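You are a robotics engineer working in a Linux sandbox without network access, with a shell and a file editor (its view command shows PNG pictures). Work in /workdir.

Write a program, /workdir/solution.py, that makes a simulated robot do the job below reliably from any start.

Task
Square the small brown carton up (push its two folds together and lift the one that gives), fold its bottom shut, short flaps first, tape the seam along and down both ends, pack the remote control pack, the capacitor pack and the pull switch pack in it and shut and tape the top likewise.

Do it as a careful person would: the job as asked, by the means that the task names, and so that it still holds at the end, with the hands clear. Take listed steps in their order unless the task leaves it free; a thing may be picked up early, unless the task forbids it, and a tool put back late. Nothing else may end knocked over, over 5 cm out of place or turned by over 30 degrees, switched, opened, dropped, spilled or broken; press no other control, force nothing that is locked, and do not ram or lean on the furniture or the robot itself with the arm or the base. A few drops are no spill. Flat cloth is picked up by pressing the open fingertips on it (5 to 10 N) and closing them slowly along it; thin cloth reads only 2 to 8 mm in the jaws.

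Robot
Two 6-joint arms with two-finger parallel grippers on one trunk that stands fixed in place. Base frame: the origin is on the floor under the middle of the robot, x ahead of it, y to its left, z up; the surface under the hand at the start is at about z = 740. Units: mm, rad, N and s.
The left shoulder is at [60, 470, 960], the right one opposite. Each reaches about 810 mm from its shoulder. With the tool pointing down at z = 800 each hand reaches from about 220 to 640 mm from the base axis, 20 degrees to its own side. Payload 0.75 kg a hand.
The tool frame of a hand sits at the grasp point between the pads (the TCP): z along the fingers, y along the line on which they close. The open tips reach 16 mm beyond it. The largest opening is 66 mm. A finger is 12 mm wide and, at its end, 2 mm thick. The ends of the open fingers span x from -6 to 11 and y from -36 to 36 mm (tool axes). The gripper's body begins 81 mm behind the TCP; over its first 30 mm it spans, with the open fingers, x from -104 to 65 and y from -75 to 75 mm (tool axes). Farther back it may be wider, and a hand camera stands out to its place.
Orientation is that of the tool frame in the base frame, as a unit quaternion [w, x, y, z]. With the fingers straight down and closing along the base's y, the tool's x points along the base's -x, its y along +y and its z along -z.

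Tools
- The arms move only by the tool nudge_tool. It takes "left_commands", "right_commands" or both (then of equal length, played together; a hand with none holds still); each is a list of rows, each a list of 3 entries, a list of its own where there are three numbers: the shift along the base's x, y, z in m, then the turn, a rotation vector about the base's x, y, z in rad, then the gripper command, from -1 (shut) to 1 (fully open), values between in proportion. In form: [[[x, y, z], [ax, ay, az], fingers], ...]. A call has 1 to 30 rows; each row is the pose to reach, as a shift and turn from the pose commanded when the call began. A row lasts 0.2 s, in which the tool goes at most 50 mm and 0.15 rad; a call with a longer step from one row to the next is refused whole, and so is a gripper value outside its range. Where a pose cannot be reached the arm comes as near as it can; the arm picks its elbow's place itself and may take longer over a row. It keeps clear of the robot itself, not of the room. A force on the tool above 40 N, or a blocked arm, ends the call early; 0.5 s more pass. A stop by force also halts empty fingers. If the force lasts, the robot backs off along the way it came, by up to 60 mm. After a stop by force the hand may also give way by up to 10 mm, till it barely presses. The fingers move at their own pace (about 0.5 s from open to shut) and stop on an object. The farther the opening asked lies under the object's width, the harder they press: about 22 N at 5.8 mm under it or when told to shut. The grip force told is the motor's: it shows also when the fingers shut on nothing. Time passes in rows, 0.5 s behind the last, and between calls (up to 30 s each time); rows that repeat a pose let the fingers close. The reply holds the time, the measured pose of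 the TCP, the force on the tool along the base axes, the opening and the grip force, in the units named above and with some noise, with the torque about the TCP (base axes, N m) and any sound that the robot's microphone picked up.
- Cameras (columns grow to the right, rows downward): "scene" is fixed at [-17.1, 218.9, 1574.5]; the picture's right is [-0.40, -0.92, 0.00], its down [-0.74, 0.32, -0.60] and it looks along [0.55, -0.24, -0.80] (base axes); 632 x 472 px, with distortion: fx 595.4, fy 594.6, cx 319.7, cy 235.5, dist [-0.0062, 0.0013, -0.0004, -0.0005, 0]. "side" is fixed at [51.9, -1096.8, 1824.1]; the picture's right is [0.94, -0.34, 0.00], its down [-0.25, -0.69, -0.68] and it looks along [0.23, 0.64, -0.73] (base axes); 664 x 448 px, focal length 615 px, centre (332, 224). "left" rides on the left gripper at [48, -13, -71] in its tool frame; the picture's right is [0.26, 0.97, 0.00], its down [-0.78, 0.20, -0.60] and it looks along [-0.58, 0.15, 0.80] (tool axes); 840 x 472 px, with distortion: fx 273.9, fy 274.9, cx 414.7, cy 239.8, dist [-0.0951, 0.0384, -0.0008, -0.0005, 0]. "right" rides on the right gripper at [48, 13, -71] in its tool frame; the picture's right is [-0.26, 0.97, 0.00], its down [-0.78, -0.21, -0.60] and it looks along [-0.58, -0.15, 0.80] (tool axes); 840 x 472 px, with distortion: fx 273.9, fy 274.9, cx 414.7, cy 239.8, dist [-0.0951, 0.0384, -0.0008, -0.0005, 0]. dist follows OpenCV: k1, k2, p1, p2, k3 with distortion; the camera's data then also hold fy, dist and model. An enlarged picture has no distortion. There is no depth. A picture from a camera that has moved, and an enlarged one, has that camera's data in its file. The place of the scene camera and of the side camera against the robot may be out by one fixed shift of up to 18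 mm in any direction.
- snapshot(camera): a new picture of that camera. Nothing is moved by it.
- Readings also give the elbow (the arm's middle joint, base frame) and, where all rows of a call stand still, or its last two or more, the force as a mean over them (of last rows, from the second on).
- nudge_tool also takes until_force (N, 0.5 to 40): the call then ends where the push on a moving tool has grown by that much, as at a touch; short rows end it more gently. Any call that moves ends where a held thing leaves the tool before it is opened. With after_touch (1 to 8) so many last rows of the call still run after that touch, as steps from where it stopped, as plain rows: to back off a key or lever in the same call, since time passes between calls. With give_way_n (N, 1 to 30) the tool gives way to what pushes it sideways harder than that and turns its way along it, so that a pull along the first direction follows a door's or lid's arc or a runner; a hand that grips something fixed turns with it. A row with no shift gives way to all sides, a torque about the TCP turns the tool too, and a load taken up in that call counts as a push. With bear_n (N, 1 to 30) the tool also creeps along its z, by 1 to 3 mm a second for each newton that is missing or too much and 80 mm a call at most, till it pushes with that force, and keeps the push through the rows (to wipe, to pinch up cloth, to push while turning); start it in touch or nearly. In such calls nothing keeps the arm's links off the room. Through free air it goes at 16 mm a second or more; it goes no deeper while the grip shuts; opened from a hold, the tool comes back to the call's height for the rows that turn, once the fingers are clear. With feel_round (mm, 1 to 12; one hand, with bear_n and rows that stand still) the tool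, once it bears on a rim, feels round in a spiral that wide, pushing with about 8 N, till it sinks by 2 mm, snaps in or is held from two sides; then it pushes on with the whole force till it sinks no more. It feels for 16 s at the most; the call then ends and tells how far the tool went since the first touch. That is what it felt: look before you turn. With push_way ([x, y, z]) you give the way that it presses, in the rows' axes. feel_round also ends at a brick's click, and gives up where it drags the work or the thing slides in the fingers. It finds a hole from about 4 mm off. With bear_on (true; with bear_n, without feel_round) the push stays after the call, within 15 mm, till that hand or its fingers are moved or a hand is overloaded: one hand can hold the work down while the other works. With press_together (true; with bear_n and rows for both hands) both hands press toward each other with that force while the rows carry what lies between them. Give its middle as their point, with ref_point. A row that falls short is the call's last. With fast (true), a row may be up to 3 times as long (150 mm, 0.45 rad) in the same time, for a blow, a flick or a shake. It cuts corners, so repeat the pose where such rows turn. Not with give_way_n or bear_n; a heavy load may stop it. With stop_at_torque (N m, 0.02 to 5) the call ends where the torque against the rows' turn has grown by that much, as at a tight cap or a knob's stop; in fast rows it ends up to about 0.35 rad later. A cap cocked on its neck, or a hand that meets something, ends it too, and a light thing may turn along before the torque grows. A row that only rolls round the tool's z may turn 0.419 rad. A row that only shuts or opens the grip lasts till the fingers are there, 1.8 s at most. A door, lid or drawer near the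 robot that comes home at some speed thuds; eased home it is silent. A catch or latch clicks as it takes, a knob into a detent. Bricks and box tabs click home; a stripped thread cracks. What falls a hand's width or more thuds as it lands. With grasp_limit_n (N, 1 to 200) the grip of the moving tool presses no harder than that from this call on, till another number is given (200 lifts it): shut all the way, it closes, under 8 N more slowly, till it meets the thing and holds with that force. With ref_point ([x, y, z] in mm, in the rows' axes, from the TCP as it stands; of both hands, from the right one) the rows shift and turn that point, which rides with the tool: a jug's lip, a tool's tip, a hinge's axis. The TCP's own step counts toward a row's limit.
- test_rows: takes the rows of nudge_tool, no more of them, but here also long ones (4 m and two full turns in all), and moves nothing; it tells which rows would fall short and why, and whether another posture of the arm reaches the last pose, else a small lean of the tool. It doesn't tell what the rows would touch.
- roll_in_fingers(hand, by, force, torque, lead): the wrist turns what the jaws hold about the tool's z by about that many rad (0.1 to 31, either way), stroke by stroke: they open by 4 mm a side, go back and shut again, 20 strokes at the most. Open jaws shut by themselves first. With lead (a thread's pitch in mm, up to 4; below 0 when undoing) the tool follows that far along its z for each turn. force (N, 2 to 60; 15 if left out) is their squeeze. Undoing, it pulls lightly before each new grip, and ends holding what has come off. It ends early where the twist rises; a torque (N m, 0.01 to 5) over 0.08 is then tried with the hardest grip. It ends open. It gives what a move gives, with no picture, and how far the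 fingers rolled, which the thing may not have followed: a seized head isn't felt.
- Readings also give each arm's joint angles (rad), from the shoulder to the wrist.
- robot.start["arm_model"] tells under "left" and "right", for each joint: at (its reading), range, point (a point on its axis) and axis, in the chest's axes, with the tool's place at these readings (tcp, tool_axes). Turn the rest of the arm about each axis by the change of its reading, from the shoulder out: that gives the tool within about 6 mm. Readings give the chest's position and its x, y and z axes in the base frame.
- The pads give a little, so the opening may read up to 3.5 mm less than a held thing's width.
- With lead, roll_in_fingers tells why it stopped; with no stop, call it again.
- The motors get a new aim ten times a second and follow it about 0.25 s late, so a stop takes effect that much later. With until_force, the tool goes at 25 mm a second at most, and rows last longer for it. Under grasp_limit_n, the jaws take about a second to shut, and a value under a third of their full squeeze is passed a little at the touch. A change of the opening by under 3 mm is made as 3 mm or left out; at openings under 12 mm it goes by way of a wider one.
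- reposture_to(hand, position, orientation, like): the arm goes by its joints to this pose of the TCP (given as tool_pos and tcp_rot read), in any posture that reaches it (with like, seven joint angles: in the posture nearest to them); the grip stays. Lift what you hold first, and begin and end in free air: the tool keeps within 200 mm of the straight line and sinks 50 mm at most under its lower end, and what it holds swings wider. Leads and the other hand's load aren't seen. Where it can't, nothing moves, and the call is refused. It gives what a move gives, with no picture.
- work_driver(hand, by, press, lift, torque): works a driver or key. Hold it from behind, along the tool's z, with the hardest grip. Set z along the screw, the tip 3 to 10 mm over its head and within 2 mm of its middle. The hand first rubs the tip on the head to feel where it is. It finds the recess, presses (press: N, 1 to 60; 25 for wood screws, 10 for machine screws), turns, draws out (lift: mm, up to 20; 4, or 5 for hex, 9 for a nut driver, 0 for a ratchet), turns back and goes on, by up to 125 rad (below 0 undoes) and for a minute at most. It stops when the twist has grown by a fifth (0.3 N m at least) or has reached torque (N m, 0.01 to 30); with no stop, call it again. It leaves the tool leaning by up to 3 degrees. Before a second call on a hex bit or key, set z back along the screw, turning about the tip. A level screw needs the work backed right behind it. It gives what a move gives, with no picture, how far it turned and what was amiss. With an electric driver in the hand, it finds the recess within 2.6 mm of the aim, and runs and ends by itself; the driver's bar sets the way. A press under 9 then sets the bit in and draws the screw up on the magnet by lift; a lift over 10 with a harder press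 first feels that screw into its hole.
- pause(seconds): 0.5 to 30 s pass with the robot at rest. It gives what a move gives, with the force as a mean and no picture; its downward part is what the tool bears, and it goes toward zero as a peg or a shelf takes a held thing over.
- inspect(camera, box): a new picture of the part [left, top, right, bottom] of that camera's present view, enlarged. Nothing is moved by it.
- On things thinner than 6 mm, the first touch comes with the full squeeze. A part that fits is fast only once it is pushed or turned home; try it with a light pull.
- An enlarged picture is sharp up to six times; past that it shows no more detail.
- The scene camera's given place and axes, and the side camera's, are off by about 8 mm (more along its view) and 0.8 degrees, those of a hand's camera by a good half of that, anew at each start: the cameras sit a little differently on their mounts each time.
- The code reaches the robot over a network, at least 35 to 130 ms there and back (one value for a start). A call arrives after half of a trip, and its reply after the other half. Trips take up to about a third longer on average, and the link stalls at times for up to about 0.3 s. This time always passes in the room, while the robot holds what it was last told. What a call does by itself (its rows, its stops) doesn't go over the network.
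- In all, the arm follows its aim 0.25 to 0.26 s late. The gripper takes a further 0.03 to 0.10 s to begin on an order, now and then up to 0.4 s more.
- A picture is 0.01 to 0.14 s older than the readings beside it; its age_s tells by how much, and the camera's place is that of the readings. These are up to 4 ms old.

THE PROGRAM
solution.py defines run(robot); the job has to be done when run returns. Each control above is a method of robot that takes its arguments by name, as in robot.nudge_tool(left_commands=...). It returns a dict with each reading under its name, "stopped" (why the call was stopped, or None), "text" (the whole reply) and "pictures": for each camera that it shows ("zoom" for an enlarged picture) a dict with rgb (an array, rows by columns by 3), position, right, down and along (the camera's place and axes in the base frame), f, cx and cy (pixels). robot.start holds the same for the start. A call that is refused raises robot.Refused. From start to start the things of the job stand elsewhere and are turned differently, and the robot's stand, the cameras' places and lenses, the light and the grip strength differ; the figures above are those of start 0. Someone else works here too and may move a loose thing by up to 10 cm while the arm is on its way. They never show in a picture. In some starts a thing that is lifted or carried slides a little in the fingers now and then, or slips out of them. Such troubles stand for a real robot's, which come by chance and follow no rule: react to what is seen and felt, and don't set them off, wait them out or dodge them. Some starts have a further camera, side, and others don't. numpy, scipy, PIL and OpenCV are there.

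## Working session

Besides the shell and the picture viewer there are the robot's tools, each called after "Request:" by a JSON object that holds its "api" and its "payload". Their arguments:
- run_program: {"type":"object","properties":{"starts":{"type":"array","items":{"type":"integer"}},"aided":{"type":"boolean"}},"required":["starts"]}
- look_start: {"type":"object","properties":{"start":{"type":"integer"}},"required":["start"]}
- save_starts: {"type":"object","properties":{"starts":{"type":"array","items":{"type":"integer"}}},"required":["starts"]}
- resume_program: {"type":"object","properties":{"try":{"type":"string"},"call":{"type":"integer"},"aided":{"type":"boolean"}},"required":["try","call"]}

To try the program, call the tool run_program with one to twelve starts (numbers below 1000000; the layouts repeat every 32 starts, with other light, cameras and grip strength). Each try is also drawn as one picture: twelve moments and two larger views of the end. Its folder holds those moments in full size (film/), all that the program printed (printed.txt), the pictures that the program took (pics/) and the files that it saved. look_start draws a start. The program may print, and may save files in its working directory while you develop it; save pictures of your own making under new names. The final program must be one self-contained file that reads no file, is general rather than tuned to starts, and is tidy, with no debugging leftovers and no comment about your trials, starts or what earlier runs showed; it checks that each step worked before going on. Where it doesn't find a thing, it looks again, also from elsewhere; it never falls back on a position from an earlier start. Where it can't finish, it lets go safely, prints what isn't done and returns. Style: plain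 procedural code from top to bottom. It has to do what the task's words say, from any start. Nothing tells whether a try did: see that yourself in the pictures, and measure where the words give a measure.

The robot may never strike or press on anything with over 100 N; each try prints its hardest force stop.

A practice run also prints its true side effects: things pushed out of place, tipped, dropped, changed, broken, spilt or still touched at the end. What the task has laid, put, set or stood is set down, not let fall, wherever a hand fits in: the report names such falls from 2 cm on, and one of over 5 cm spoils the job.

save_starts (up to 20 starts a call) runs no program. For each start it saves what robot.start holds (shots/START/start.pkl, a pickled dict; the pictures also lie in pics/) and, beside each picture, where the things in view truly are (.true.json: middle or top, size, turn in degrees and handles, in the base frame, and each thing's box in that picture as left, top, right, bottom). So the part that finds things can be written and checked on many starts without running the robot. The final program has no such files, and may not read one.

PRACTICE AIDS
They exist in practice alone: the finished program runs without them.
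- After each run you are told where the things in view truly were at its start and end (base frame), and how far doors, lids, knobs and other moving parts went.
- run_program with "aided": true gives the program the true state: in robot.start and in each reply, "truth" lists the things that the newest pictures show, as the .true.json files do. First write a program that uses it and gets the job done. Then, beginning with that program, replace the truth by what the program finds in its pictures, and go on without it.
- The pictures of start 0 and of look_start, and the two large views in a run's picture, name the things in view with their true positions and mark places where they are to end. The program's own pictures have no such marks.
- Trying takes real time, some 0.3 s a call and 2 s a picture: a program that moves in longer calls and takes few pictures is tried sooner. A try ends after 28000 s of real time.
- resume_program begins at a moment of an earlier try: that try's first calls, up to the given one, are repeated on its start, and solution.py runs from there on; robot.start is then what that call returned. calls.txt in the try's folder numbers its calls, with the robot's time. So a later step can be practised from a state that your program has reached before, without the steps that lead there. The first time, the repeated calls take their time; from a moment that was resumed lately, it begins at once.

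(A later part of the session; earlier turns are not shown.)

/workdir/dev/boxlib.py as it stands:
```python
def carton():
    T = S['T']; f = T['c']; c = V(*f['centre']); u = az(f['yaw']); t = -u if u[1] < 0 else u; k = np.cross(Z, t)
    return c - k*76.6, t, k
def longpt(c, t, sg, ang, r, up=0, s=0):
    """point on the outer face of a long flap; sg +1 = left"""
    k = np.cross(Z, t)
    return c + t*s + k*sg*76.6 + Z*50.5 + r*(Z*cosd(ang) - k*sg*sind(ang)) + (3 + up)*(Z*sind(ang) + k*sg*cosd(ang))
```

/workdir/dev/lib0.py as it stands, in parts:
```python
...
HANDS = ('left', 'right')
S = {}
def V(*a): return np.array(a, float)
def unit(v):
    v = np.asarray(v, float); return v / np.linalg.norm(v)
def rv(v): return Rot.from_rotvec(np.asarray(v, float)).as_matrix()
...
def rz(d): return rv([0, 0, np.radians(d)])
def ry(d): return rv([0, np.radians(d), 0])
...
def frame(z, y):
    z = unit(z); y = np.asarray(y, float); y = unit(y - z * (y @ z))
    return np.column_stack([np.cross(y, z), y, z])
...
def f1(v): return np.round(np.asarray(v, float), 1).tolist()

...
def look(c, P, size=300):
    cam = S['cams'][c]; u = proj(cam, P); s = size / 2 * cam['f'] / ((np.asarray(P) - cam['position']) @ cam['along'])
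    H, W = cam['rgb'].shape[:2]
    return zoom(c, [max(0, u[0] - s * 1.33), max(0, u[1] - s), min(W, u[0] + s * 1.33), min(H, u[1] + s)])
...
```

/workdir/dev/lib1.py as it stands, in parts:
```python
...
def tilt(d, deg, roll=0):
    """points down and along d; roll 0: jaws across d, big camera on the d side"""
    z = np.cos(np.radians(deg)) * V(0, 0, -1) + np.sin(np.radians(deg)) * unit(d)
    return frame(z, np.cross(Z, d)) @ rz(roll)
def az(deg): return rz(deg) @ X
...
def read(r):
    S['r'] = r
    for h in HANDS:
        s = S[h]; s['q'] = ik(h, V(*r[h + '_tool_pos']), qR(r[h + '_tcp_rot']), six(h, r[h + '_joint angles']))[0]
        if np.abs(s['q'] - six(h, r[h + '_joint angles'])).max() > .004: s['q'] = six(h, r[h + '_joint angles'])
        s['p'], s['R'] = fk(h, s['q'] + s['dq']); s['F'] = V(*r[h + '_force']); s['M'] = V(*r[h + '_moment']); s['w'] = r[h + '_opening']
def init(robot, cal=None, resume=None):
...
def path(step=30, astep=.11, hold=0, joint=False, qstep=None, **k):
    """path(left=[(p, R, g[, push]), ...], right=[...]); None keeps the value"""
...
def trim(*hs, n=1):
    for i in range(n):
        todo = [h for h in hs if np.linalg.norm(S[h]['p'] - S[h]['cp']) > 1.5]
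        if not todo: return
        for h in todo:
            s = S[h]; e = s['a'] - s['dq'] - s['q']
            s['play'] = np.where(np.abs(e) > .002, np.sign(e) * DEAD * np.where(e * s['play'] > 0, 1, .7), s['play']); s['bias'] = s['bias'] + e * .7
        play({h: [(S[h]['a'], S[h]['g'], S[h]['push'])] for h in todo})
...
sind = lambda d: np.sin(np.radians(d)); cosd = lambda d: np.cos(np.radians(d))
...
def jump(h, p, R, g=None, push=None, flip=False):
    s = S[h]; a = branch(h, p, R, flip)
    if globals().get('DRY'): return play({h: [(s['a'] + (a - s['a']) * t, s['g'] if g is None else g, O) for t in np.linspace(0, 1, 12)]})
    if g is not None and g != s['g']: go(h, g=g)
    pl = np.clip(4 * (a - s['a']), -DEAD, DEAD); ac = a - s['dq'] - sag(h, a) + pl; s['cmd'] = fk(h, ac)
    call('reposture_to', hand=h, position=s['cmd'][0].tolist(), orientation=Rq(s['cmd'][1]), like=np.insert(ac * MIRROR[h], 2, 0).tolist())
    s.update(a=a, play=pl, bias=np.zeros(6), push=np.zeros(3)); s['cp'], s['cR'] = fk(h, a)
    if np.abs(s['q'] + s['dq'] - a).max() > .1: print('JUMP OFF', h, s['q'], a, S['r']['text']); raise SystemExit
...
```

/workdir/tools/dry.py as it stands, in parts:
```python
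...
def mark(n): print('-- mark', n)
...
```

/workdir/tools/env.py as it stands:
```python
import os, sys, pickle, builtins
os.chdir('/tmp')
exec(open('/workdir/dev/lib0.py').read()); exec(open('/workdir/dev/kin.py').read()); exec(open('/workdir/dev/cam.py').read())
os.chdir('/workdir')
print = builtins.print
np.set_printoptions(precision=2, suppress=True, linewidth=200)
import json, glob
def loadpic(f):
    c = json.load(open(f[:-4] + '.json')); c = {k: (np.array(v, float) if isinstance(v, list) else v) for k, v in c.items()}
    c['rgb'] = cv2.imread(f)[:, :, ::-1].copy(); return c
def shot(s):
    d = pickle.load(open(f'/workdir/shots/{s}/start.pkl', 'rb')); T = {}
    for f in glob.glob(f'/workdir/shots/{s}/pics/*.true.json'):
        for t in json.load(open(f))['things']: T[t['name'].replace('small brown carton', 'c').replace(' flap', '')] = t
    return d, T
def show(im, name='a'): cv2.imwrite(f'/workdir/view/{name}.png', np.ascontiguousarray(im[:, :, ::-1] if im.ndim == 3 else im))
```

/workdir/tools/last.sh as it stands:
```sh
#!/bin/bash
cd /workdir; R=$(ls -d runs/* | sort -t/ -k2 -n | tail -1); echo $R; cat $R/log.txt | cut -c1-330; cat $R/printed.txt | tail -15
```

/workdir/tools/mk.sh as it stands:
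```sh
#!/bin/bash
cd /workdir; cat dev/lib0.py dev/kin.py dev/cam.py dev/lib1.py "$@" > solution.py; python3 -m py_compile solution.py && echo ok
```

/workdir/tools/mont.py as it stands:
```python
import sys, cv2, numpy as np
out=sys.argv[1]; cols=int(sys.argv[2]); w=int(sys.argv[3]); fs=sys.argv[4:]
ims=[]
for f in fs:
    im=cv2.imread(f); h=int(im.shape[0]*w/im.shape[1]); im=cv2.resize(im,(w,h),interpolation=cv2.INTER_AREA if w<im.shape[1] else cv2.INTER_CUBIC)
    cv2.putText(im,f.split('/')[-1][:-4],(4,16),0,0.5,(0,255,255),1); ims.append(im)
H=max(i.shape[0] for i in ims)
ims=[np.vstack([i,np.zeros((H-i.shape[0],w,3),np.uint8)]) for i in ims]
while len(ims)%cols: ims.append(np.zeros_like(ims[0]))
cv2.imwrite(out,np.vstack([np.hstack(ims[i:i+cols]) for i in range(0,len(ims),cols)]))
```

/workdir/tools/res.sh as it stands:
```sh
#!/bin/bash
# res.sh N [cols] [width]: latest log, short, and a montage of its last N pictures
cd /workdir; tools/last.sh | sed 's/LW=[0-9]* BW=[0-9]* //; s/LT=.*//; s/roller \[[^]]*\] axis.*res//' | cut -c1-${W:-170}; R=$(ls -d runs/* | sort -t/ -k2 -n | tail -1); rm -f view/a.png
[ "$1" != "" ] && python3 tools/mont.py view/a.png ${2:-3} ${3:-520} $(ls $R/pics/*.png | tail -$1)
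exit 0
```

```bash
cd /workdir; for f in e9 e11 e15 e16 e22 e25 e26 e29 e30 e31 e32; do echo "## $f"; cat dev/$f.py; done; ls runs | tail -20; nproc; free -g
```

```text
## e9
def run(robot):
    init(robot, 24); T = S['T']; TL = 24
    c = V(*T['c']['centre']); u = rz(T['c']['yaw']) @ X; c[2] = 740
    A = c - u*110; C = c + u*260
    def L(P, t, F):
        R = tilt(u, t); return (P + Z*11*sind(t) - R @ FRONT, R, -1, F)
    def Rr(P, F, t=11):
        R = tilt(-u, t); return (P - R @ FRONT, R, -1, F)
    path(left=[L(A-u*10+Z*60,TL,O)], right=[Rr(C+u*10+Z*60,O)], joint=True)
    path(left=[L(A-u*7+Z*10,TL,O), L(A-u*7-Z*1,TL,O), L(A-u*7-Z*1,TL,-Z*7)], right=[Rr(C+u*10+Z*12,O), Rr(C+u*10+Z*4,O), Rr(C+u*10+Z*4,O)], step=8); trim('right'); st('down')
    A = A - u*7; C = C - u*7; A[2] = corner('left')[2] - 11*sind(TL); print(A)
    path(right=[Rr(C+Z*3-u*6,-u*4)], step=5); st()
    path(left=[L(A-Z*1,TL,u*f-Z*7) for f in (0,8,16,21)], right=[Rr(C+Z*3-u*2,-u*f) for f in (8,14,20,24)], step=4, hold=1); st(); tr()
    def pose(th, rho, F, t):
        B = C - u*150*(cosd(min(th-rho, 85)) + np.interp(th,[0,32,85],[0,.152,0]) if th>32 else 1); a = B - u*220*cosd(rho) + Z*220*sind(rho); cc = B + 150*(u*cosd(th-rho) + Z*sind(th-rho))
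        d = unit(cc-a); dz = min(10, th/4)
        return L(a + Z*np.interp(th,[20,45],[-1.5,3]) - u*3*sind(th-rho), t, u*F*(d@u) + Z*F*d[2]*(rho>0) - Z*np.interp(th,[6,32],[7,0])), Rr(cc - Z*dz + u*3*sind(th-rho), -d*F, np.interp(th,[10,60],[11,4]))
    def step(th, rho, F, t):
        l, r = pose(th, rho, F, t); path(left=[l], right=[r], step=10)
        D = np.linalg.norm(corner('left')-corner('right'))
        st((int(th), int(rho), round(D))); tr()
        if th > 15 and T['c right wall']['now'] < 4: raise SystemExit
    for th, F in ((6,23),(12,21),(20,17),(32,14),(45,11),(58,9),(72,8),(85,7)): step(th, 0, F, TL+max(0,th-48)*.73)
    look('scene', c+Z*60+u*120, 450); mark('a')
    for top in (20, 35, 50):
        for rho in np.arange(5, top+1, 15): step(85+rho, rho, 6, 51)
        if top == 50: look('scene', c+Z*60+u*120, 450)
        l, r = pose(85+top/2, top/2, 3, 51); l2, r2 = pose(85, 0, 0, 51); path(left=[l, l2], right=[r, r2], step=10); st('back'); tr()
        if top > 20:
            by('right', u*60, step=10); st('off'); tr()
            path(left=[l2], right=[r2], step=10)
    mark('b')
## e11
def run(robot):
    init(robot, resume='/workdir/runs/025_start24/a.pkl'); T = S['T']; TL = 24
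    u = -Y; C = V(378, 115, 740) + u*253
    def L(P, t, F):
        R = tilt(u, t); return (P + Z*11*sind(t) - R @ FRONT, R, -1, F)
    def Rr(P, F, t=11):
        R = tilt(-u, t); return (P - R @ FRONT, R, -1, F)
    def pose(th, rho, F, t):
        B = C - u*150*cosd(85); a = B - u*220*cosd(rho) + Z*220*sind(rho); cc = B + 150*(u*cosd(th-rho) + Z*sind(th-rho))
        d = unit(cc-a); dz = 14
        return L(a + Z*3 - u*3*sind(th-rho), t, u*F*(d@u) + Z*F*d[2]*(rho>0)), Rr(cc - Z*dz + u*3*sind(th-rho), -d*F, np.interp(rho,[0,25,55],[4,12,30]))
    def step(*ps):
        l, r = zip(*[pose(*p) for p in ps]); path(left=list(l), right=list(r), step=12)
        D = np.linalg.norm(corner('left')-corner('right'))
        st((ps[-1][:2], round(D))); tr()
    step(*[(85+r, r, 6, 51+r*.1) for r in (10, 20, 30, 40)])
    for r in (50, 56, 61): step((85+r, r, 6, 51+r*.1))
    look('scene', C+Z*100-u*60, 450)
    step(*[(85+r, r, F, 51+r*.1) for r, F in ((50,5),(40,4),(30,3),(20,2),(10,1),(0,0))])
    path(left=[(S['left']['cp']-u*40+Z*10,)], right=[(S['right']['cp']+u*50,)], step=10); st('off'); tr()
    call('pause', seconds=5); tr()
    look('scene', C+Z*100-u*60, 450)
    mark('b')
## e15
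def run(robot):
    init(robot, resume='/workdir/runs/026_start24/b.pkl'); T = S['T']
    c0 = V(379, -19, 818)
    def clamp(c, M, d, F, sl=0, sr=0, z=0):
        """M: turn of the carton from lying; s: swing about the jaw line"""
        o = []
        for sg, s in ((1, sl), (-1, sr)):
            R = M @ ry(-90) @ tilt(-Y*sg, 90-s); p = c + M @ (Y*sg*(113.3+d) + Z*14) + Z*z - R @ V(-5.5*np.sign(s), 0, 16)
            o.append((p, R @ rz(180*(sg > 0)), .7, -M @ Y*sg*F))
        return o
    I = np.eye(3)
    path(left=[(S['left']['cp'] + V(0, 40, 120),)], right=[(S['right']['cp'] + V(0, -30, 20),)])
    for h, p in zip(HANDS, clamp(c0, I, 70, 0, 0, 0, 90)): jump(h, *p, flip=h == 'right')
    both(clamp(c0, I, 20, 0)); trim('left', 'right')
    both(clamp(c0, I, 0, 0), clamp(c0, I, 0, 10), step=6, hold=1)
    c1 = V(365, 20, 910); c2 = V(345, 40, 890)
    both(clamp(c0 + Z*60, I, 0, 10), clamp(c1, ry(30), 0, 10), clamp(c1, ry(60), 0, 10, 8, 4), clamp(c1, ry(90), 0, 10, 20, 10), step=15, qstep=.08)
    for a, sr in ((12, 14), (24, 18), (36, 24)): both(clamp(c1 + (c2-c1)*a/36, rz(-a) @ ry(90), 0, 10, 25, sr), step=15, qstep=.08)
    M = rz(-36) @ ry(90); c2[2] = 870
    both(clamp(c2, M, 0, 10, 25, 24), step=5)
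    both(clamp(c2, M, 0, 0, 25, 24), clamp(c2, M, 20, 0, 25, 26, 10), clamp(c2, M, 35, 0, 25, 26, 150), step=15)
    look('side', c2, 450); mark('a')
## e16
def run(robot):
    init(robot, resume='/workdir/runs/026_start24/b.pkl'); T = S['T']
    c0 = V(379, -19, 818)
    def clamp(c, M, d, F, sl=0, sr=0, z=0):
        """M: turn of the carton from lying; s: swing about the jaw line"""
        o = []
        for sg, s in ((1, sl), (-1, sr)):
            R = M @ ry(-90) @ tilt(-Y*sg, 90-s); p = c + M @ (Y*sg*(113.3+d) + Z*14) + Z*z - R @ V(-5.5*np.sign(s), 0, 16)
            o.append((p, R @ rz(180*(sg > 0)), .7, -M @ Y*sg*F))
        return o
    I = np.eye(3)
    path(left=[(S['left']['cp'] + V(0, 40, 120),)], right=[(S['right']['cp'] + V(0, -30, 20),)])
    for h, p in zip(HANDS, clamp(c0, I, 70, 0, 0, 0, 90)): jump(h, *p, flip=h == 'right')
    both(clamp(c0, I, 20, 0)); trim('left', 'right')
    both(clamp(c0, I, 0, 0), clamp(c0, I, 0, 10), step=6, hold=1)
    c1 = V(365, 20, 870); c2 = V(345, 40, 870)
    both(*[clamp(V(*(c0 + (c1-c0)*a/90)[:2], 752 + 78*cosd(a) + 127*sind(a)), ry(a), 0, 10, max(0, a-45)*.5, max(0, a-45)*.3) for a in range(0, 91, 15)], clamp(c1, ry(90), 0, 8, 25, 14), step=15, qstep=.08)
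    for a, sr in ((12, 16), (24, 20), (36, 24)): both(clamp(c1 + (c2-c1)*a/36, rz(-a) @ ry(90), 0, 8, 25, sr), step=15, qstep=.08)
    M = rz(-36) @ ry(90)
    both(clamp(c2, M, 0, 0, 25, 24), clamp(c2, M, 20, 0, 25, 26, 10), clamp(c2, M, 35, 0, 25, 26, 150), step=15)
    mark('a')
    def carton():
        l, r = V(*T['c left wall']['centre']), V(*T['c right wall']['centre']); t = unit((l - r) * V(1, 1, 0)); return (l + r) / 2, t, np.cross(Z, t)
    c, t, k = carton(); print(c, t)
    def tip(sg, ang, r, up=0):
        """outer face of a short flap"""
        P = c + t*sg*110 + Z*47.5 + r*(Z*cosd(ang) - t*sg*sind(ang)) + (5 + up)*(Z*sind(ang) + t*sg*cosd(ang))
        R = tilt(-t*sg, 18, -90); return (P - R @ V(0, 0, 16), R, -1)
    for h, sg in (('left', 1), ('right', -1)): jump(h, *tip(sg, 0, 100, 30))
    both([tip(sg, 0, 45, 22) for sg in (1, -1)]); trim('left', 'right'); S['show'] = ('c',)
    a0 = 0
    for top, wait in ((90, 0), (90, 5), (110, 0), (135, 0), (135, 5)):
        both(*[[tip(sg, a, 45) for sg in (1, -1)] for a in np.linspace(a0, top, 7)], step=12)
        if wait: call('pause', seconds=wait); tr()
        if top == 135 and wait: look('side', c, 400)
        both(*[[tip(sg, a, 45) for sg in (1, -1)] for a in np.linspace(top, 20, 5)], step=15); a0 = 20
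    call('pause', seconds=5); tr(); mark('b')
## e22
def run(robot):
    init(robot, resume='/workdir/runs/034_start24/b.pkl'); T = S['T']
    path(left=[(S['left']['cp'] + Z*80,)], right=[(S['right']['cp'] + V(20, -130, 80),)])
    place((335, 25), 42)
    if globals().get('DRY'): T['c'].update(centre=V(335, 25, 866) + az(132)*76.6, yaw=42-180)
    shorts(); longs(); mark('a'); take_gun()
    c, t, k = carton()
    go('right', *hold(c, t, 60, 70)); trim('right')
    path(right=[hold(c, t, 60, u, F) for u, F in ((25, 2), (8, 6), (0, 10), (0, 14))], step=8); st(); tr()
    S['ctk'] = c, t, k = carton(); S['box'] = (c - Z*37, np.column_stack([t, k, Z]), V(113, 78, 90))
    path(left=[gunpose(c - t*160 + k*130 + Z*80, t, 0), gunpose(c - t*150 + Z*5, t, 0)]); trim('left'); st(); gun(); tr()
    mark('b')
    G(-132, 5, 0); G(-125, 5, 0, 2); G(-125, 5, 0, 5); look('side', c - t*113, 160)
    G(-125, 25, 0, 5); G(-125, 45, 0, 5); look('side', c - t*113 + Z*30, 160)
    G(-125, 53, 0, 4); G(-122, 61, 0, 3, -3); G(-113, 65, 0, 1, -5); G(-95, 65, 0, 0, -6); G(-75, 65, 0, 0, -6); look('side', c - t*113 + Z*30, 200)
    mark('c')
## e25
def run(robot):
    init(robot, resume='/workdir/runs/046_start24/b.pkl'); T = S['T']
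    c, t, k = S['ctk']
    G(-134, 5, 0)
    for F in (2, 4): G(-128, 5, 0, F)
    G(-128, 25, 0, 4); G(-128, 45, 0, 4); G(-128, 58, 0, 4); G(-127, 70, 0, 2); look('side', c - t*113 + Z*30, 160)
    G(-115, 72, 3, 2); G(-100, 68, 6, 2, -2); G(-90, 65, 8, 2, -5); look('side', c - t*113 + Z*30, 200)
    G(-60, 65, 10, 2, -5); G(-30, 65, 12, 2, -5)
    mark('c')
    path(right=[hold(c, t, 65, 40, a=45), hold(c, t, 100, 100, a=25, d=-60)], step=12); st(); tr(); look('side', c + Z*30, 300)
    G(0, 65, 15, 2, -5); G(40, 65, 20, 2, -5); G(80, 65, 30, 2, -5); look('side', c + Z*30, 300); look('scene', c + Z*30, 300)
    mark('d')
## e26
def run(robot):
    init(robot, resume='/workdir/runs/047_start24/d.pkl'); T = S['T']
    c, t, k = S['ctk']; S['box'] = (c - Z*37, np.column_stack([t, k, Z]), V(113, 78, 90))
    path(right=[hold(c, t, 60, 90, a=25, d=-140), hold(c, t, -70, 60, a=30, d=-120, tl=30), hold(c, t, -80, 25, a=30, tl=25, d=-20), hold(c, t, -80, 0, 0, a=30, tl=25, d=-20), hold(c, t, -80, 0, 12, a=30, tl=25, d=-20)], step=20); st()
    G(100, 65, 44, 2, -5); G(113, 65, 52, 2, -4); G(122, 61, 54, 0, -4); G(126, 50, 54, -4, -3); look('scene', c + t*113 + Z*30, 200)
    G(126, 35, 54, -6, -2); G(126, 15, 54, -6, -2); look('scene', c + t*113 + Z*10, 200)
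    mark('e')
    G(126, 0, 54, -6, -2); G(128, -10, 48, -4, -2); G(129, -12, 42, -4, -2); look('scene', c + t*113 + Z*10, 200)
    G(131, -14, 36, -4, -2); G(134, -15, 30, -4, -2); look('scene', c + t*113 + Z*10, 200)
    G(160, 0, 30); G(170, 60, 30); look('scene', c + t*113 + Z*10, 260); look('side', c + Z*30, 300)
    mark('f')
## e29
def run(robot):
    init(robot, resume='/workdir/runs/049_start24/e.pkl'); T = S['T']
    c, t, k = S['ctk']; A = V(112.5, 20)
    G(126, 24, 54, -6); blade(A)
    for s, z, l in ((126, 24, 44), (126, 24, 38), (126, 24, 32), (128, 24, 26), (130, 24, 20), (132, 24, 12)):
        G(s, z, l, -5); blade(A)
        if 'snap' in S['r']['text']: break
    look('scene', c + t*113 + Z*10, 200)
    G(160, 30, 30); G(170, 60, 30)
    look('scene', c + t*113 + Z*10, 260)
    mark('f')
## e30
def run(robot):
    init(robot, resume='/workdir/runs/051_start24/f.pkl'); T = S['T']
    path(left=[(S['left']['cp'] + V(0, 40, 50),)], right=[(S['right']['cp'] + V(0, -60, 80), None, None, O)])
    put_gun(V(418, 355, 769), 10); mark('a')
    look('scene', V(340, 20, 880), 350)
    flip(V(365, 0)); look('scene', V(340, 20, 820), 450); mark('b')
## e31
def run(robot):
    init(robot, resume='/workdir/runs/052_start24/a.pkl'); T = S['T']; xy = V(365, 0)
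    c, t, k = carton(); psi = np.degrees(np.arctan2(t[1], t[0])); c = c[:2]
    def rel():
        c, t, k = carton(); K = np.column_stack([t, k, Z])
        print('   c', f1(c), 'psi %.0f' % np.degrees(np.arctan2(t[1], t[0])), *[f"{h[0]} {f1((S[h]['p'] + S[h]['R'] @ V(0, 0, 16) - c) @ K)} F{np.round(S[h]['F'] @ K)}" for h in HANDS])
    def b(*ps, **k):
        l, r = zip(*ps); path(left=list(l), right=list(r), **k); rel()
    for h, p in zip(HANDS, clamp(c, psi, 90, 0, 35, 130)): jump(h, *p, flip=h == 'right'); rel()
    b(clamp(c, psi, 90, 0, 25)); trim('left', 'right'); rel(); c = carton()[0][:2]
    b(clamp(c, psi, 90), step=6); b(clamp(c, psi, 90, 3), step=6, hold=1); b(clamp(c, psi, 90, 6), step=6, hold=1)
    snap('left'); snap('right')
    for u in np.linspace(0, 1, 11)[1:]:
        b(clamp(c + (xy - c)*u, psi + (90 - psi)*u, 90, 6, 0, 2), step=15, qstep=.08)
        if abs(u - .3) < .01: snap('left'); snap('right')
    mark('b')
## e32
def run(robot):
    init(robot, resume='/workdir/runs/052_start24/a.pkl'); T = S['T']; xy = V(365, 0)
    c, t, k = carton(); psi = np.degrees(np.arctan2(t[1], t[0])); c = c[:2]
    for h, p in zip(HANDS, clamp(c, psi, 90, 0, 35, 130)): jump(h, *p, flip=h == 'right')
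    b2(clamp(c, psi, 90, 0, 25)); trim('left', 'right'); c = carton()[0][:2] + k[:2]*14; k = k[:2]
    b2(clamp(c, psi, 90), clamp(c, psi, 90, 7), step=6, hold=1)
    b2(clamp(c - k*20, psi, 90, 7), step=6, tag='slide -k'); b2(clamp(c, psi, 90, 7), step=6, tag='back')
    b2(clamp(c, psi, 90, 7, 0, -10), step=6, tag='down 10'); b2(clamp(c, psi, 90, 7), step=6, tag='back')
    b2(clamp(c, psi, 90, 7, 0, 25), step=6, tag='up 25'); call('pause', seconds=3); rel('wait')
    b2(clamp(c - k*20, psi, 90, 7, 0, 25), step=6, tag='air -k'); b2(clamp(c, psi, 90, 7, 0, 25), step=6, tag='back')
    for u in np.linspace(0, 1, 5)[1:]: b2(clamp(c + (xy - c)*u, psi + (90 - psi)*u, 90, 7, 0, 25), step=15, qstep=.08, tag='yaw')
    mark('b')
035_start0
036_start24
037_start24
038_start24
039_start24
040_start24
041_start24
042_start24
043_start24
044_start24
045_start24
046_start24
047_start24
048_start24
049_start24
050_start24
051_start24
052_start24
053_start24
054_start24
2
               total        used        free      shared  buff/cache   available
Mem:               3           0           3           0           0           3
Swap:              0           0           0
```

View /workdir/start0/pics/000_scene.png

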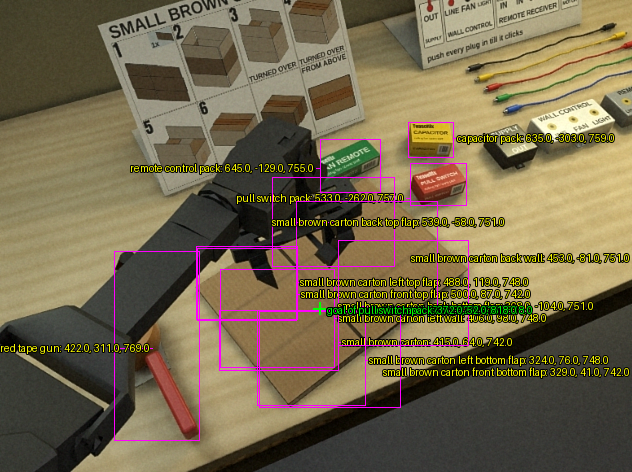

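View /workdir/start0/pics/000_side.png

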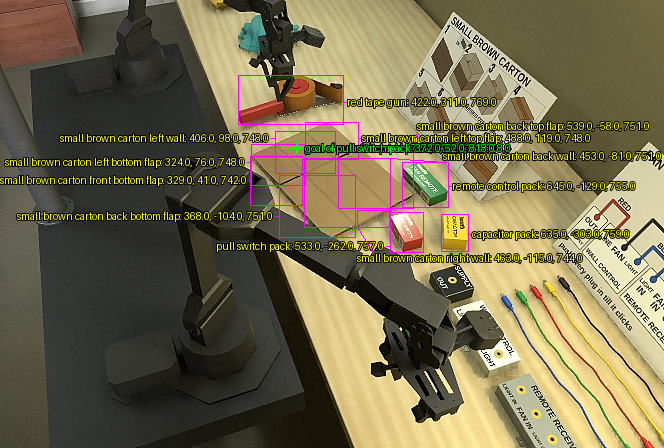

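```bash
cd /workdir
cat > /tmp/a.py <<'E'
exec(open('/workdir/tools/env.py').read())
for s in range(25):
    d,T=shot(s); c=V(*T['c']['centre']); y=T['c']['yaw']; R=rz(y+90)
    o=[]
    for n in ('red tape gun','remote control pack','capacitor pack','pull switch pack'):
        if n in T:
            p=R.T@(V(*T[n]['centre'])-c); o.append(f"({p[0]:4.0f},{p[1]:4.0f},{T[n]['yaw']-y-90:4.0f})")
        else: o.append('-')
    print(s, int(c[0]),int(c[1]),int(y), *o, 'side' in d['pictures'])
print([n for n in T if not n.startswith('c ')])
E
python3 /tmp/a.py; cat runs/054_start24/log.txt | cut -c1-220
```

```text
0 415 64 -75 (  71, 237,  -6) ( 172,-246, -97) ( 118,-411,-130) (  30,-345,-107) True
1 330 6 -69 ( 177, 248,  -8) ( 186,-152,-109) ( 139,-305, -95) (   4,-339,-120) True
    c [332.1, 15.8, 866.0] psi 46 dz 0.0 0.0 l [132.8, -13.4, -10.5] F[-2.  5.  2.] r [-135.2, -14.7, -6.9] F[-1. -1.  3.]
    c [333.1, 17.8, 866.0] psi 46 dz 0.0 0.0 l [119.8, 0.2, -11.6] F[13. -9. -4.] r [-112.7, 1.6, -11.2] F[-14.  -3.   2.]
   slide -k c [333.1, 17.8, 867.0] psi 46 dz 1.0 0.0 l [120.4, -22.4, -8.4] F[5. 9. 2.] r [-112.2, -16.2, -13.3] F[-3.  3. -6.]
   back c [333.1, 17.8, 867.0] psi 46 dz 1.0 0.0 l [119.6, -2.9, -12.9] F[ 14. -10.  -3.] r [-112.7, 2.8, -11.8] F[-14.  -3.   3.]
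   down 10 c [334.1, 17.8, 866.0] psi 46 dz 0.0 0.0 l [119.3, -3.1, -16.3] F[10. -1.  2.] r [-113.0, 3.7, -20.9] F[-15.  -2.   7.]
   back c [333.1, 17.8, 867.0] psi 46 dz 1.0 0.0 l [119.9, -1.6, -13.2] F[13. -7. -4.] r [-112.5, 5.0, -13.7] F[-8.  1. -5.]
   up 25 c [334.1, 17.8, 866.0] psi 46 dz 0.0 0.0 l [119.7, -1.1, 13.9] F[11. -3. -4.] r [-112.9, 3.9, 12.7] F[-9. -1. -4.]
   wait c [334.1, 18.8, 866.0] psi 46 dz 0.0 0.0 l [119.4, -2.3, 15.5] F[13. -3. -3.] r [-113.0, 4.0, 14.1] F[-11.  -1.  -4.]
   air -k c [333.1, 17.8, 867.0] psi 46 dz 2.0 0.0 l [120.5, -21.9, 18.3] F[6. 9. 1.] r [-112.2, -16.5, 12.0] F[-5.  3. -5.]
   back c [333.1, 17.8, 868.0] psi 46 dz 3.0 0.0 l [119.1, -1.3, 12.7] F[ 14. -10.  -3.] r [-113.2, 1.7, 10.3] F[-14.  -4.   2.]
   yaw c [319.2, 30.3, 868.0] psi 57 dz 3.0 0.0 l [119.5, -35.5, 13.3] F[12. -6. -2.] r [-112.9, -28.2, 9.5] F[-6.  0. -6.]
   yaw c [305.4, 32.6, 869.0] psi 65 dz 5.0 0.0 l [119.7, -56.5, 11.9] F[12. -7. -3.] r [-111.8, -59.0, 8.2] F[-15.   2.   2.]
   yaw c [283.0, 27.2, 869.0] psi 75 dz 6.0 0.0 l [121.0, -90.2, 13.8] F[10. -6. -3.] r [-110.5, -93.5, 9.6] F[-13.   3.   2.]
   yaw c [290.4, -5.4, 866.0] psi 65 dz 0.0 0.0 l [130.1, -31.1, 19.4] F[ 1. -6. -4.] r [-52.0, -111.0, 17.4] F[-3.  4.  2.]
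MARK b call 161Traceback (most recent call last):
  File "/tmp/a.py", line 3, in <module>
    d,T=shot(s); c=V(*T['c']['centre']); y=T['c']['yaw']; R=rz(y+90)
                      ~^^^^^
KeyError: 'c'
```

```bash
cd /workdir; cat > /tmp/a.py <<'E'
exec(open('/workdir/tools/env.py').read())
for s in range(25):
    d,T=shot(s)
    if 'c' not in T: print(s, list(T)); continue
    c=V(*T['c']['centre']); y=T['c']['yaw']; R=rz(y+90)
    o=[]
    for n in ('red tape gun','remote control pack','capacitor pack','pull switch pack'):
        if n in T:
            p=R.T@(V(*T[n]['centre'])-c); o.append(f"({p[0]:4.0f},{p[1]:4.0f},{T[n]['yaw']-y-90:4.0f})")
        else: o.append('-')
    print(s, int(c[0]),int(c[1]),int(y), *o, 'side' in d['pictures'])
print([n for n in T if not n.startswith('c ')])
E
python3 /tmp/a.py | cut -c1-200
```

```text
0 415 64 -75 (  71, 237,  -6) ( 172,-246, -97) ( 118,-411,-130) (  30,-345,-107) True
1 330 6 -69 ( 177, 248,  -8) ( 186,-152,-109) ( 139,-305, -95) (   4,-339,-120) True
2 ['remote control pack', 'c inside', 'capacitor pack', 'pull switch pack', 'c left bottom', 'c left wall', 'c front bottom', 'c left top', 'c front top', 'c back bottom', 'c back wall', 'c right wall
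3 393 56 -94 (  41, 264,   3) ( 225,-140, -94) ( 260,-316, -97) ( 141,-309, -87) True
4 413 74 -87 (   8, 238,  13) ( 182,-141,-103) ( 178,-345, -70) (  33,-377, -83) True
5 325 88 -89 (  15, 219,   6) ( 179,-141, -90) ( 210,-364, -98) ( 113,-361, -92) True
6 320 8 -109 ( -79, 340,  21) ( 203,  42, -79) ( 264,-112, -66) ( 186,-172, -92) True
7 332 122 -79 - ( 208,-148, -99) ( 206,-336,-111) ( 101,-311,-113) True
8 417 63 -98 ( -30, 266,   8) ( 171,-107, -79) ( 188,-276, -71) (  78,-347, -74) True
9 ['remote control pack', 'c inside', 'capacitor pack', 'pull switch pack', 'c left wall', 'c left top', 'c back top', 'c left bottom', 'c front top', 'c front bottom', 'c back wall', 'c back bottom',
10 329 128 -81 ( 117, 275,  10) ( 212,-117,-104) ( 185,-300, -88) (  87,-341, -83) True
11 413 215 -91 (  39, 245,  10) ( 197,-142, -98) ( 201,-342, -95) ( 102,-369, -95) True
12 414 132 -106 - ( 194,-155, -74) ( 280,-316, -45) ( 170,-343, -99) True
13 429 34 -107 ( -77, 215,  22) ( 199,-126, -49) ( 261,-268, -67) ( 186,-291, -73) True
14 ['remote control pack', 'c inside', 'capacitor pack', 'pull switch pack', 'c back top', 'red tape gun', 'c back wall', 'c left wall', 'c left top', 'c left bottom', 'c front top', 'c right bottom',
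15 ['remote control pack', 'c inside', 'capacitor pack', 'pull switch pack', 'c left bottom', 'c left wall', 'c front bottom', 'c left top', 'c right wall', 'c front top', 'c right top', 'red tape gun
16 346 141 -90 - ( 242,-124, -82) ( 232,-330, -88) ( 161,-282, -91) True
17 ['remote control pack', 'c inside', 'capacitor pack', 'pull switch pack', 'c left bottom', 'c front bottom', 'c left wall', 'c back bottom', 'c back wall', 'c left top', 'c front top', 'c right bot
18 389 55 -90 (  53, 275,  22) ( 229,-165, -73) ( 239,-339, -92) ( 171,-321, -87) True
19 432 70 -120 (-109, 228,  25) ( 272, -30, -79) ( 327,-184, -53) ( 252,-270, -75) True
20 ['remote control pack', 'c inside', 'capacitor pack', 'pull switch pack', 'c left bottom', 'c left wall', 'c front bottom', 'c left top', 'c front top', 'red tape gun', 'c back bottom', 'c back wal
21 396 124 -98 (  38, 249,  24) ( 259,-167, -76) ( 279,-341, -68) ( 161,-355, -73) True
22 ['remote control pack', 'c inside', 'capacitor pack', 'pull switch pack', 'c left wall', 'c left bottom', 'c front bottom', 'c left top', 'c right bottom', 'c back bottom', 'c front top', 'c right 
23 420 36 -103 ( -32, 206,  11) ( 194,-150, -78) ( 229,-311, -76) ( 137,-376, -94) True
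24 378 115 -90 - ( 195,-155, -91) ( 195,-330, -88) ( 105,-340, -91) True
['c', 'remote control pack', 'capacitor pack', 'pull switch pack']
```

```bash
cd /workdir; cat > dev/turn.py <<'E'
def body():
    T = S['T']; P = {n: V(*T[n]['centre']) for n in ('c', 'c back wall', 'c left wall', 'c right wall')}
    t = unit(P['c left wall'] - P['c right wall']); t = t if t[1] > 0 else -t
    return (P['c left wall'] + P['c right wall'])/2, np.degrees(np.arctan2(t[1], t[0]))
def tell(tag=''):
    T = S['T']; c, psi = body(); t = az(psi); K = np.column_stack([t, np.cross(Z, t), Z])
    print('  ', tag, 'c', f1(c), 'psi %.0f tilt %.0f RW %.0f' % (psi, T['c']['tilt'], T['c right wall']['now']), 'dz', T['c left wall']['centre'][2] - T['c right wall']['centre'][2], *[f"{h[0]} {np.round((S[h]['p'] + S[h]['R'] @ V(0, 0, 16) - c) @ K)} F{np.round(S[h]['F'] @ K)}" for h in HANDS], [n for n in ('c left wall', 'c right wall') if n not in S['seen']])
def b3(*ps, tag='', **k):
    l, r = zip(*ps); path(left=list(l), right=list(r), **k)
    if not globals().get('DRY'): tell(tag)
def cage(xy, psi, z, d=0, F=0):
    t = az(psi); k = np.cross(Z, t); out = []
    for sg in (1, -1):
        b = sg*unit(t + k); R = tilt(-b, 20)
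        out.append((V(*xy, z) + sg*(t*113.3 + k*78.3) - b*(27 - d) - R @ V(0, 0, 16), R, 1, -b*F))
    return out
def shove(xy, psi, xy1, psi1, top=920):
    for h, p in zip(HANDS, cage(xy, psi, top + 50, 15)): jump(h, *p)
    trim('left', 'right')
    b3(cage(xy, psi, top - 35, 15), cage(xy, psi, top - 35, 0), step=12, tag='caged')
    b3(*[cage(xy + (xy1 - xy)*u, psi + (psi1 - psi)*u, top - 35) for u in np.linspace(0, 1, 7)], step=12, hold=1, tag='turned')
    b3(cage(xy1, psi1, top - 35, 15), cage(xy1, psi1, top + 50, 15), step=20, tag='off')
def grip(xy, psi, a, roll, po, pw, F=0, d=0, up=0, sw=6, lo=54):
    """a: 0 lying, 90 upside down, -90 upright; roll: big camera from straight up toward +x"""
    M = rz(psi - 90) @ ry(a); o, t, w = M.T; out = []
    zc = 740 + 78*abs(cosd(a)) + (127*sind(a) if a > 0 else -lo*sind(a)) + up
    u = rz(psi - 90) @ ry(roll) @ Z
    for sg in (1, -1):
        R = rv(np.cross(-sg*t, -Z)*np.radians(sw)) @ frame(-sg*t, np.cross(-sg*t, -u))
        out.append((V(*xy, zc) + t*sg*(113.3 + d) + o*po + w*pw - R @ V(0, 0, 16), R, .2, -t*sg*F))
    return out
def quarter(xy, psi, a0, a1, r0, po, pw, F=8, first=True, **kw):
    g = lambda a, *x, **k: grip(xy, psi, a, r0 + a - a0, po, pw, *x, **{**kw, **k})
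    if first:
        for h, p in zip(HANDS, g(a0, 0, 30, 120)): jump(h, *p, flip=True)
    b3(g(a0, 0, 20), qstep=.15); trim('left', 'right')
    b3(g(a0), g(a0, F), step=6, hold=1, tag='clamp')
    b3(g(a0, F, 0, 12), step=6, tag='lift')
    for u0 in (0, .5): b3(*[g(a0 + (a1 - a0)*u, F, 0, 12) for u in np.linspace(u0, u0 + .5, 5)], step=15, qstep=.1, tag='roll')
    b3(g(a1, F), g(a1), g(a1, 0, 20, 5), step=6, tag='down')
E
cat > dev/e33.py <<'E'
def run(robot):
    init(robot, resume='/workdir/runs/052_start24/a.pkl'); T = S['T']; xy = V(365, 0)
    c, psi = body()
    shove(c[:2], psi, xy, 90); mark('a')
    c, psi = (V(*xy, 0), 90) if globals().get('DRY') else body()
    quarter(c[:2], psi, 90, 0, 90, 0, 20); mark('b')
    c, psi = (V(*xy, 0), 90) if globals().get('DRY') else body()
    quarter(c[:2], psi, 0, -90, 90, 30, 25, first=False); mark('c')
    look('side', V(340, 20, 820), 450)
E
python3 tools/dry.py dev/gunlib.py dev/boxlib.py dev/steps.py dev/turn.py dev/e33.py 2>&1 | cut -c1-220; tools/mk.sh dev/gunlib.py dev/boxlib.py dev/steps.py dev/turn.py dev/e33.py
```

```text
L18 n12 gap 167 | l tab 172 D 372..444 J4 0>-17 J5 60..62 J6 146>54 
L18 n12 gap 107 | r tab 208 D 420..438 J4 12>15 J5 55..61 J6 151>-48 
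L9 n10 gap 77 | l tab 162 box -4 D 410..439 J4 -17>-19 J5 48..61 J6 55>58 | r tab 162 box 3 D 404..433 J4 16>18 J5 46..59 J6 -49>-51 
L9 n14 gap 76 | l tab 162 box -14 D 391..419 J4 -19>7 J5 39..48 J6 58>-19 | r tab 162 box -6 D 414..543 J4 18>20 J5 46..80 J6 -51>-101 
L9 n6 gap 107 | l tab 162 box 3 D 384..420 J4 8>6 J5 39..55 J6 -20>-17 | r tab 162 D 545..571 J4 20>20 J5 81..95 J6 -103>-98 
-- mark a
L35 n12 gap 104 | l tab 180 D 347..420 J4 6>80 J5 -73..55 J6 -17>-132 
L35 n12 gap 219 | r tab 180 D 347..571 J4 20>-80 J5 -73..95 J6 -98>132 
L9 n5 gap 302 | l tab 60 box 8 D 345..354 J4 78>73 J5 -76..-73 J6 -127>-113 | r tab 60 D 345..354 J4 -78>-73 J5 -76..-73 J6 127>113 
L9 n6 gap 262 | l tab 60 box -7 D 356..362 J4 73>71 J5 -76..-75 J6 -113>-113 | r tab 60 D 356..362 J4 -73>-71 J5 -76..-75 J6 113>113 
L9 n2 gap 262 | l tab 66 box -7 D 360..361 J4 71>71 J5 -75..-74 J6 -114>-115 | r tab 66 D 360..361 J4 -71>-71 J5 -75..-74 J6 114>115 
L9 n11 gap 261 | l tab 72 box -8 D 350..360 J4 71>72 J5 -74..-73 J6 -115>-74 | r tab 72 D 350..360 J4 -71>-72 J5 -74..-73 J6 115>74 
L9 n17 gap 262 | l tab 61 box -14 D 346..350 J4 72>68 J5 -76..-73 J6 -74>-18 | r tab 61 box 28 D 346..350 J4 -72>-68 J5 -76..-73 J6 74>18 
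L9 n7 gap 266 | l tab 49 box -6 D 342..351 J4 68>71 J5 -78..-76 J6 -18>-17 | r tab 49 box 28 D 342..351 J4 -68>-71 J5 -78..-76 J6 18>17 
-- mark b
L9 n15 gap 301 | l tab 35 box -4 D 344..369 J4 71>73 J5 -78..-77 J6 -23>-111 | r tab 35 D 344..369 J4 -71>-73 J5 -78..-77 J6 23>111 
L9 n6 gap 262 | l tab 36 box 0 D 371..376 J4 73>71 J5 -77..-76 J6 -111>-112 | r tab 36 D 371..376 J4 -73>-71 J5 -77..-76 J6 111>112 
L9 n2 gap 262 | l tab 42 box 0 D 373..375 J4 71>71 J5 -75..-75 J6 -113>-113 | r tab 42 D 373..375 J4 -71>-71 J5 -75..-75 J6 113>113 
L9 n13 gap 261 | l tab 48 box -17 D 344..373 J4 71>70 J5 -75..-74 J6 -113>-68 | r tab 48 D 344..373 J4 -71>-70 J5 -75..-74 J6 113>68 
L9 n17 gap 262 | l tab 47 box -15 D 330..344 J4 70>65 J5 -78..-74 J6 -68>-13 | r tab 47 box 19 D 330..344 J4 -70>-65 J5 -78..-74 J6 68>13 
L9 n7 gap 266 | l tab 35 box -15 D 324..334 J4 65>68 J5 -79..-78 J6 -12>-11 | r tab 35 box 20 D 324..334 J4 -65>-68 J5 -79..-78 J6 12>11 
-- mark c
ok
```

Request:
{"api": "resume_program", "payload": {"try": "052_start24", "call": 142, "aided": true}}

```text
start 24: the program ran to its end; ended at 356 s after 26 calls; force stops 0; side effects: none; picture: runs/055_start24/film.png
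truly, at the start (base frame, mm): small brown carton middle [378.0, 115.0, 742.0], turned -90.0 degrees; remote control pack middle [573.0, -40.0, 755.0], turned -91.0 degrees; small brown carton inside top [333.0, 115.0, 818.0], turned -90.0 degrees; capacitor pack middle [573.0, -215.0, 759.0], turned -88.0 degrees; pull switch pack middle [483.0, -225.0, 757.0], turned -91.0 degrees; small brown carton left bottom flap middle [293.0, 150.0, 748.0], turned to 0.0 degrees (shut 90.0, open 0.0); small brown carton left wall middle [378.0, 150.0, 748.0], turned to 2.0 degrees (shut 90.0, open 0.0); small brown carton front bottom flap middle [289.0, 115.0, 742.0], turned to 0.0 degrees (shut 90.0, open 0.0); small brown carton back bottom flap middle [289.0, -35.0, 751.0], turned to 0.0 degrees (shut 90.0, open 0.0); small brown carton right bottom flap middle [293.0, -70.0, 744.0], turned to -0.0 degrees (shut 90.0, open 0.0); small brown carton back wall middle [378.0, -35.0, 751.0], turned to 178.0 degrees (shut 90.0, open 0.0); small brown carton left top flap middle [463.0, 150.0, 748.0], turned to 0.0 degrees (shut 90.0, open 0.0); small brown carton right wall middle [378.0, -70.0, 744.0], turned to 2.0 degrees (shut 90.0, open 0.0); small brown carton front top flap middle [467.0, 115.0, 742.0], turned to 0.0 degrees (shut 90.0, open 0.0); small brown carton back top flap middle [467.0, -35.0, 751.0], turned to 0.0 degrees (shut 90.0, open 0.0); small brown carton right top flap middle [463.0, -70.0, 744.0], turned to -0.0 degrees (shut 90.0, open 0.0)
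truly, at the end (base frame, mm): small brown carton middle [438.0, -11.0, 792.0], turned -96.0 degrees; remote control pack middle [573.0, -40.0, 755.0], turned -91.0 degrees; capacitor pack middle [573.0, -215.0, 759.0], turned -88.0 degrees; pull switch pack middle [483.0, -225.0, 757.0], turned -91.0 degrees; small brown carton right wall middle [349.0, -113.0, 792.0], turned to 90.6 degrees (shut 90.0, open 0.0); small brown carton left wall middle [374.0, 110.0, 792.0], turned to 90.6 degrees (shut 90.0, open 0.0); small brown carton right top flap middle [350.0, -113.0, 877.0], turned to -0.0 degrees (shut 90.0, open 0.0); small brown carton left top flap middle [374.0, 110.0, 877.0], turned to 0.0 degrees (shut 90.0, open 0.0); small brown carton right bottom flap middle [354.0, -75.0, 746.0], turned to 89.7 degrees (shut 90.0, open 0.0); small brown carton left bottom flap middle [369.0, 72.0, 746.0], turned to 89.7 degrees (shut 90.0, open 0.0); small brown carton back wall middle [286.0, 8.0, 792.0], turned to 89.4 degrees (shut 90.0, open 0.0); small brown carton back top flap middle [286.0, 8.0, 881.0], turned to 0.7 degrees (shut 90.0, open 0.0); small brown carton back bottom flap middle [323.0, 4.0, 742.0], turned to 90.0 degrees (shut 90.0, open 0.0); small brown carton front bottom flap middle [400.0, -7.0, 742.0], turned to 90.0 degrees (shut 90.0, open 0.0); small brown carton front top flap middle [438.0, -11.0, 881.0], turned to 0.9 degrees (shut 90.0, open 0.0); red tape gun middle [411.0, 361.0, 769.0], turned 8.0 degrees
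truly, parts that move: small brown carton left bottom flap turns from 90 (shut) to 0 (open) degrees: 0 at the start, 0 to 89.8 on the way, 89.7 at the end; small brown carton left wall turns from 90 (shut) to 0 (open) degrees: 2 at the start, 2 to 90.6 on the way, 90.6 at the end; small brown carton front bottom flap turns from 90 (shut) to 0 (open) degrees: 0 at the start, 0 to 90.1 on the way, 90 at the end; small brown carton back bottom flap turns from 90 (shut) to 0 (open) degrees: 0 at the start, 0 to 90 on the way, 90 at the end; small brown carton right bottom flap turns from 90 (shut) to 0 (open) degrees: -0 at the start, -0 to 89.8 on the way, 89.7 at the end; small brown carton back wall turns from 90 (shut) to 0 (open) degrees: 178 at the start, 89.4 to 178 on the way, 89.4 at the end; small brown carton left top flap turns from 90 (shut) to 0 (open) degrees: 0 at the start, 0 to 0 on the way, 0 at the end; small brown carton right wall turns from 90 (shut) to 0 (open) degrees: 2 at the start, 2 to 90.6 on the way, 90.6 at the end
```

```bash
cd /workdir; W=200 tools/res.sh 1 1 700
```

```text
runs/055_start24
   caged c [332.5, 16.5, 866.0] psi 46 tilt 90 RW 91 dz 0.0 l [97. 59. 19.] F[-0.  6. -1.] r [-95. -60.  20.] F[-5. -2.  0.] []
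   turned c [365.0, 1.0, 866.0] psi 84 tilt 90 RW 91 dz 0.0 l [89. 67. 18.] F[ 5.  3. -0.] r [-89. -71.  21.] F[-7.  7. -0.] []
   off c [365.0, 1.0, 866.0] psi 84 tilt 90 RW 91 dz 0.0 l [ 98.  81. 105.] F[-1. -1. -4.] r [-98. -80. 104.] F[-1.  0. -4.] []
MARK a call 149
    c [365.0, 1.0, 866.0] psi 84 tilt 90 RW 91 dz 0.0 l [133. -22.   2.] F[1. 5. 3.] r [-133.  -22.    3.] F[-3.  3.  3.] []
   clamp c [368.0, 1.0, 867.0] psi 84 tilt 90 RW 91 dz 0.0 l [116. -21.   1.] F[10.  1. -0.] r [-115.  -19.    1.] F[-12.   3.   2.] []
   lift c [364.5, 2.0, 876.0] psi 84 tilt 90 RW 91 dz 2.0 l [116. -21.   2.] F[ 6. -5. -5.] r [-116.  -19.   -0.] F[-6. -3. -6.] []
   roll c [366.5, 1.0, 895.0] psi 84 tilt 45 RW 91 dz -2.0 l [116. -13.  14.] F[ 7. -5. -4.] r [-115.  -13.   15.] F[-5. -4. -5.] []
   roll c [365.0, 0.5, 831.5] psi 84 tilt 1 RW 91 dz -1.0 l [114.   2.  19.] F[8. 4. 3.] r [-113.   -0.   19.] F[-9.  2.  4.] []
   down c [364.0, 0.0, 819.0] psi 84 tilt 0 RW 91 dz 0.0 l [134.   1.  22.] F[-1. -5. -6.] r [-132.    2.   22.] F[ 3. -3. -7.] []
MARK b call 160
    c [364.0, 0.0, 819.0] psi 84 tilt 0 RW 91 dz 0.0 l [133. -29.  23.] F[1. 3. 1.] r [-132.  -30.   22.] F[-1.  2.  4.] []
   clamp c [366.5, 0.0, 819.5] psi 84 tilt 0 RW 91 dz 1.0 l [116. -30.  26.] F[11.  3.  2.] r [-115.  -30.   25.] F[-12.   1.   0.] []
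   lift c [363.0, 0.5, 828.0] psi 84 tilt 0 RW 91 dz 0.0 l [116. -31.  26.] F[ 7. -5. -6.] r [-116.  -30.   25.] F[-6. -3. -7.] []
   roll c [363.0, 0.0, 843.5] psi 83 tilt 44 RW 91 dz -1.0 l [116.  -3.  40.] F[ 6. -5. -5.] r [-114.   -5.   40.] F[-4. -4. -6.] []
   roll c [361.5, -2.5, 804.5] psi 84 tilt 88 RW 91 dz -1.0 l [114.  27.  31.] F[ 6. -1.  2.] r [-113.   24.   32.] F[-8.  1.  3.] []
   down c [361.5, -1.5, 792.0] psi 84 tilt 90 RW 91 dz 0.0 l [136.  25.  37.] F[-2. -3. -6.] r [-132.   24.   38.] F[ 1. -3. -6.] []
MARK c call 167
```

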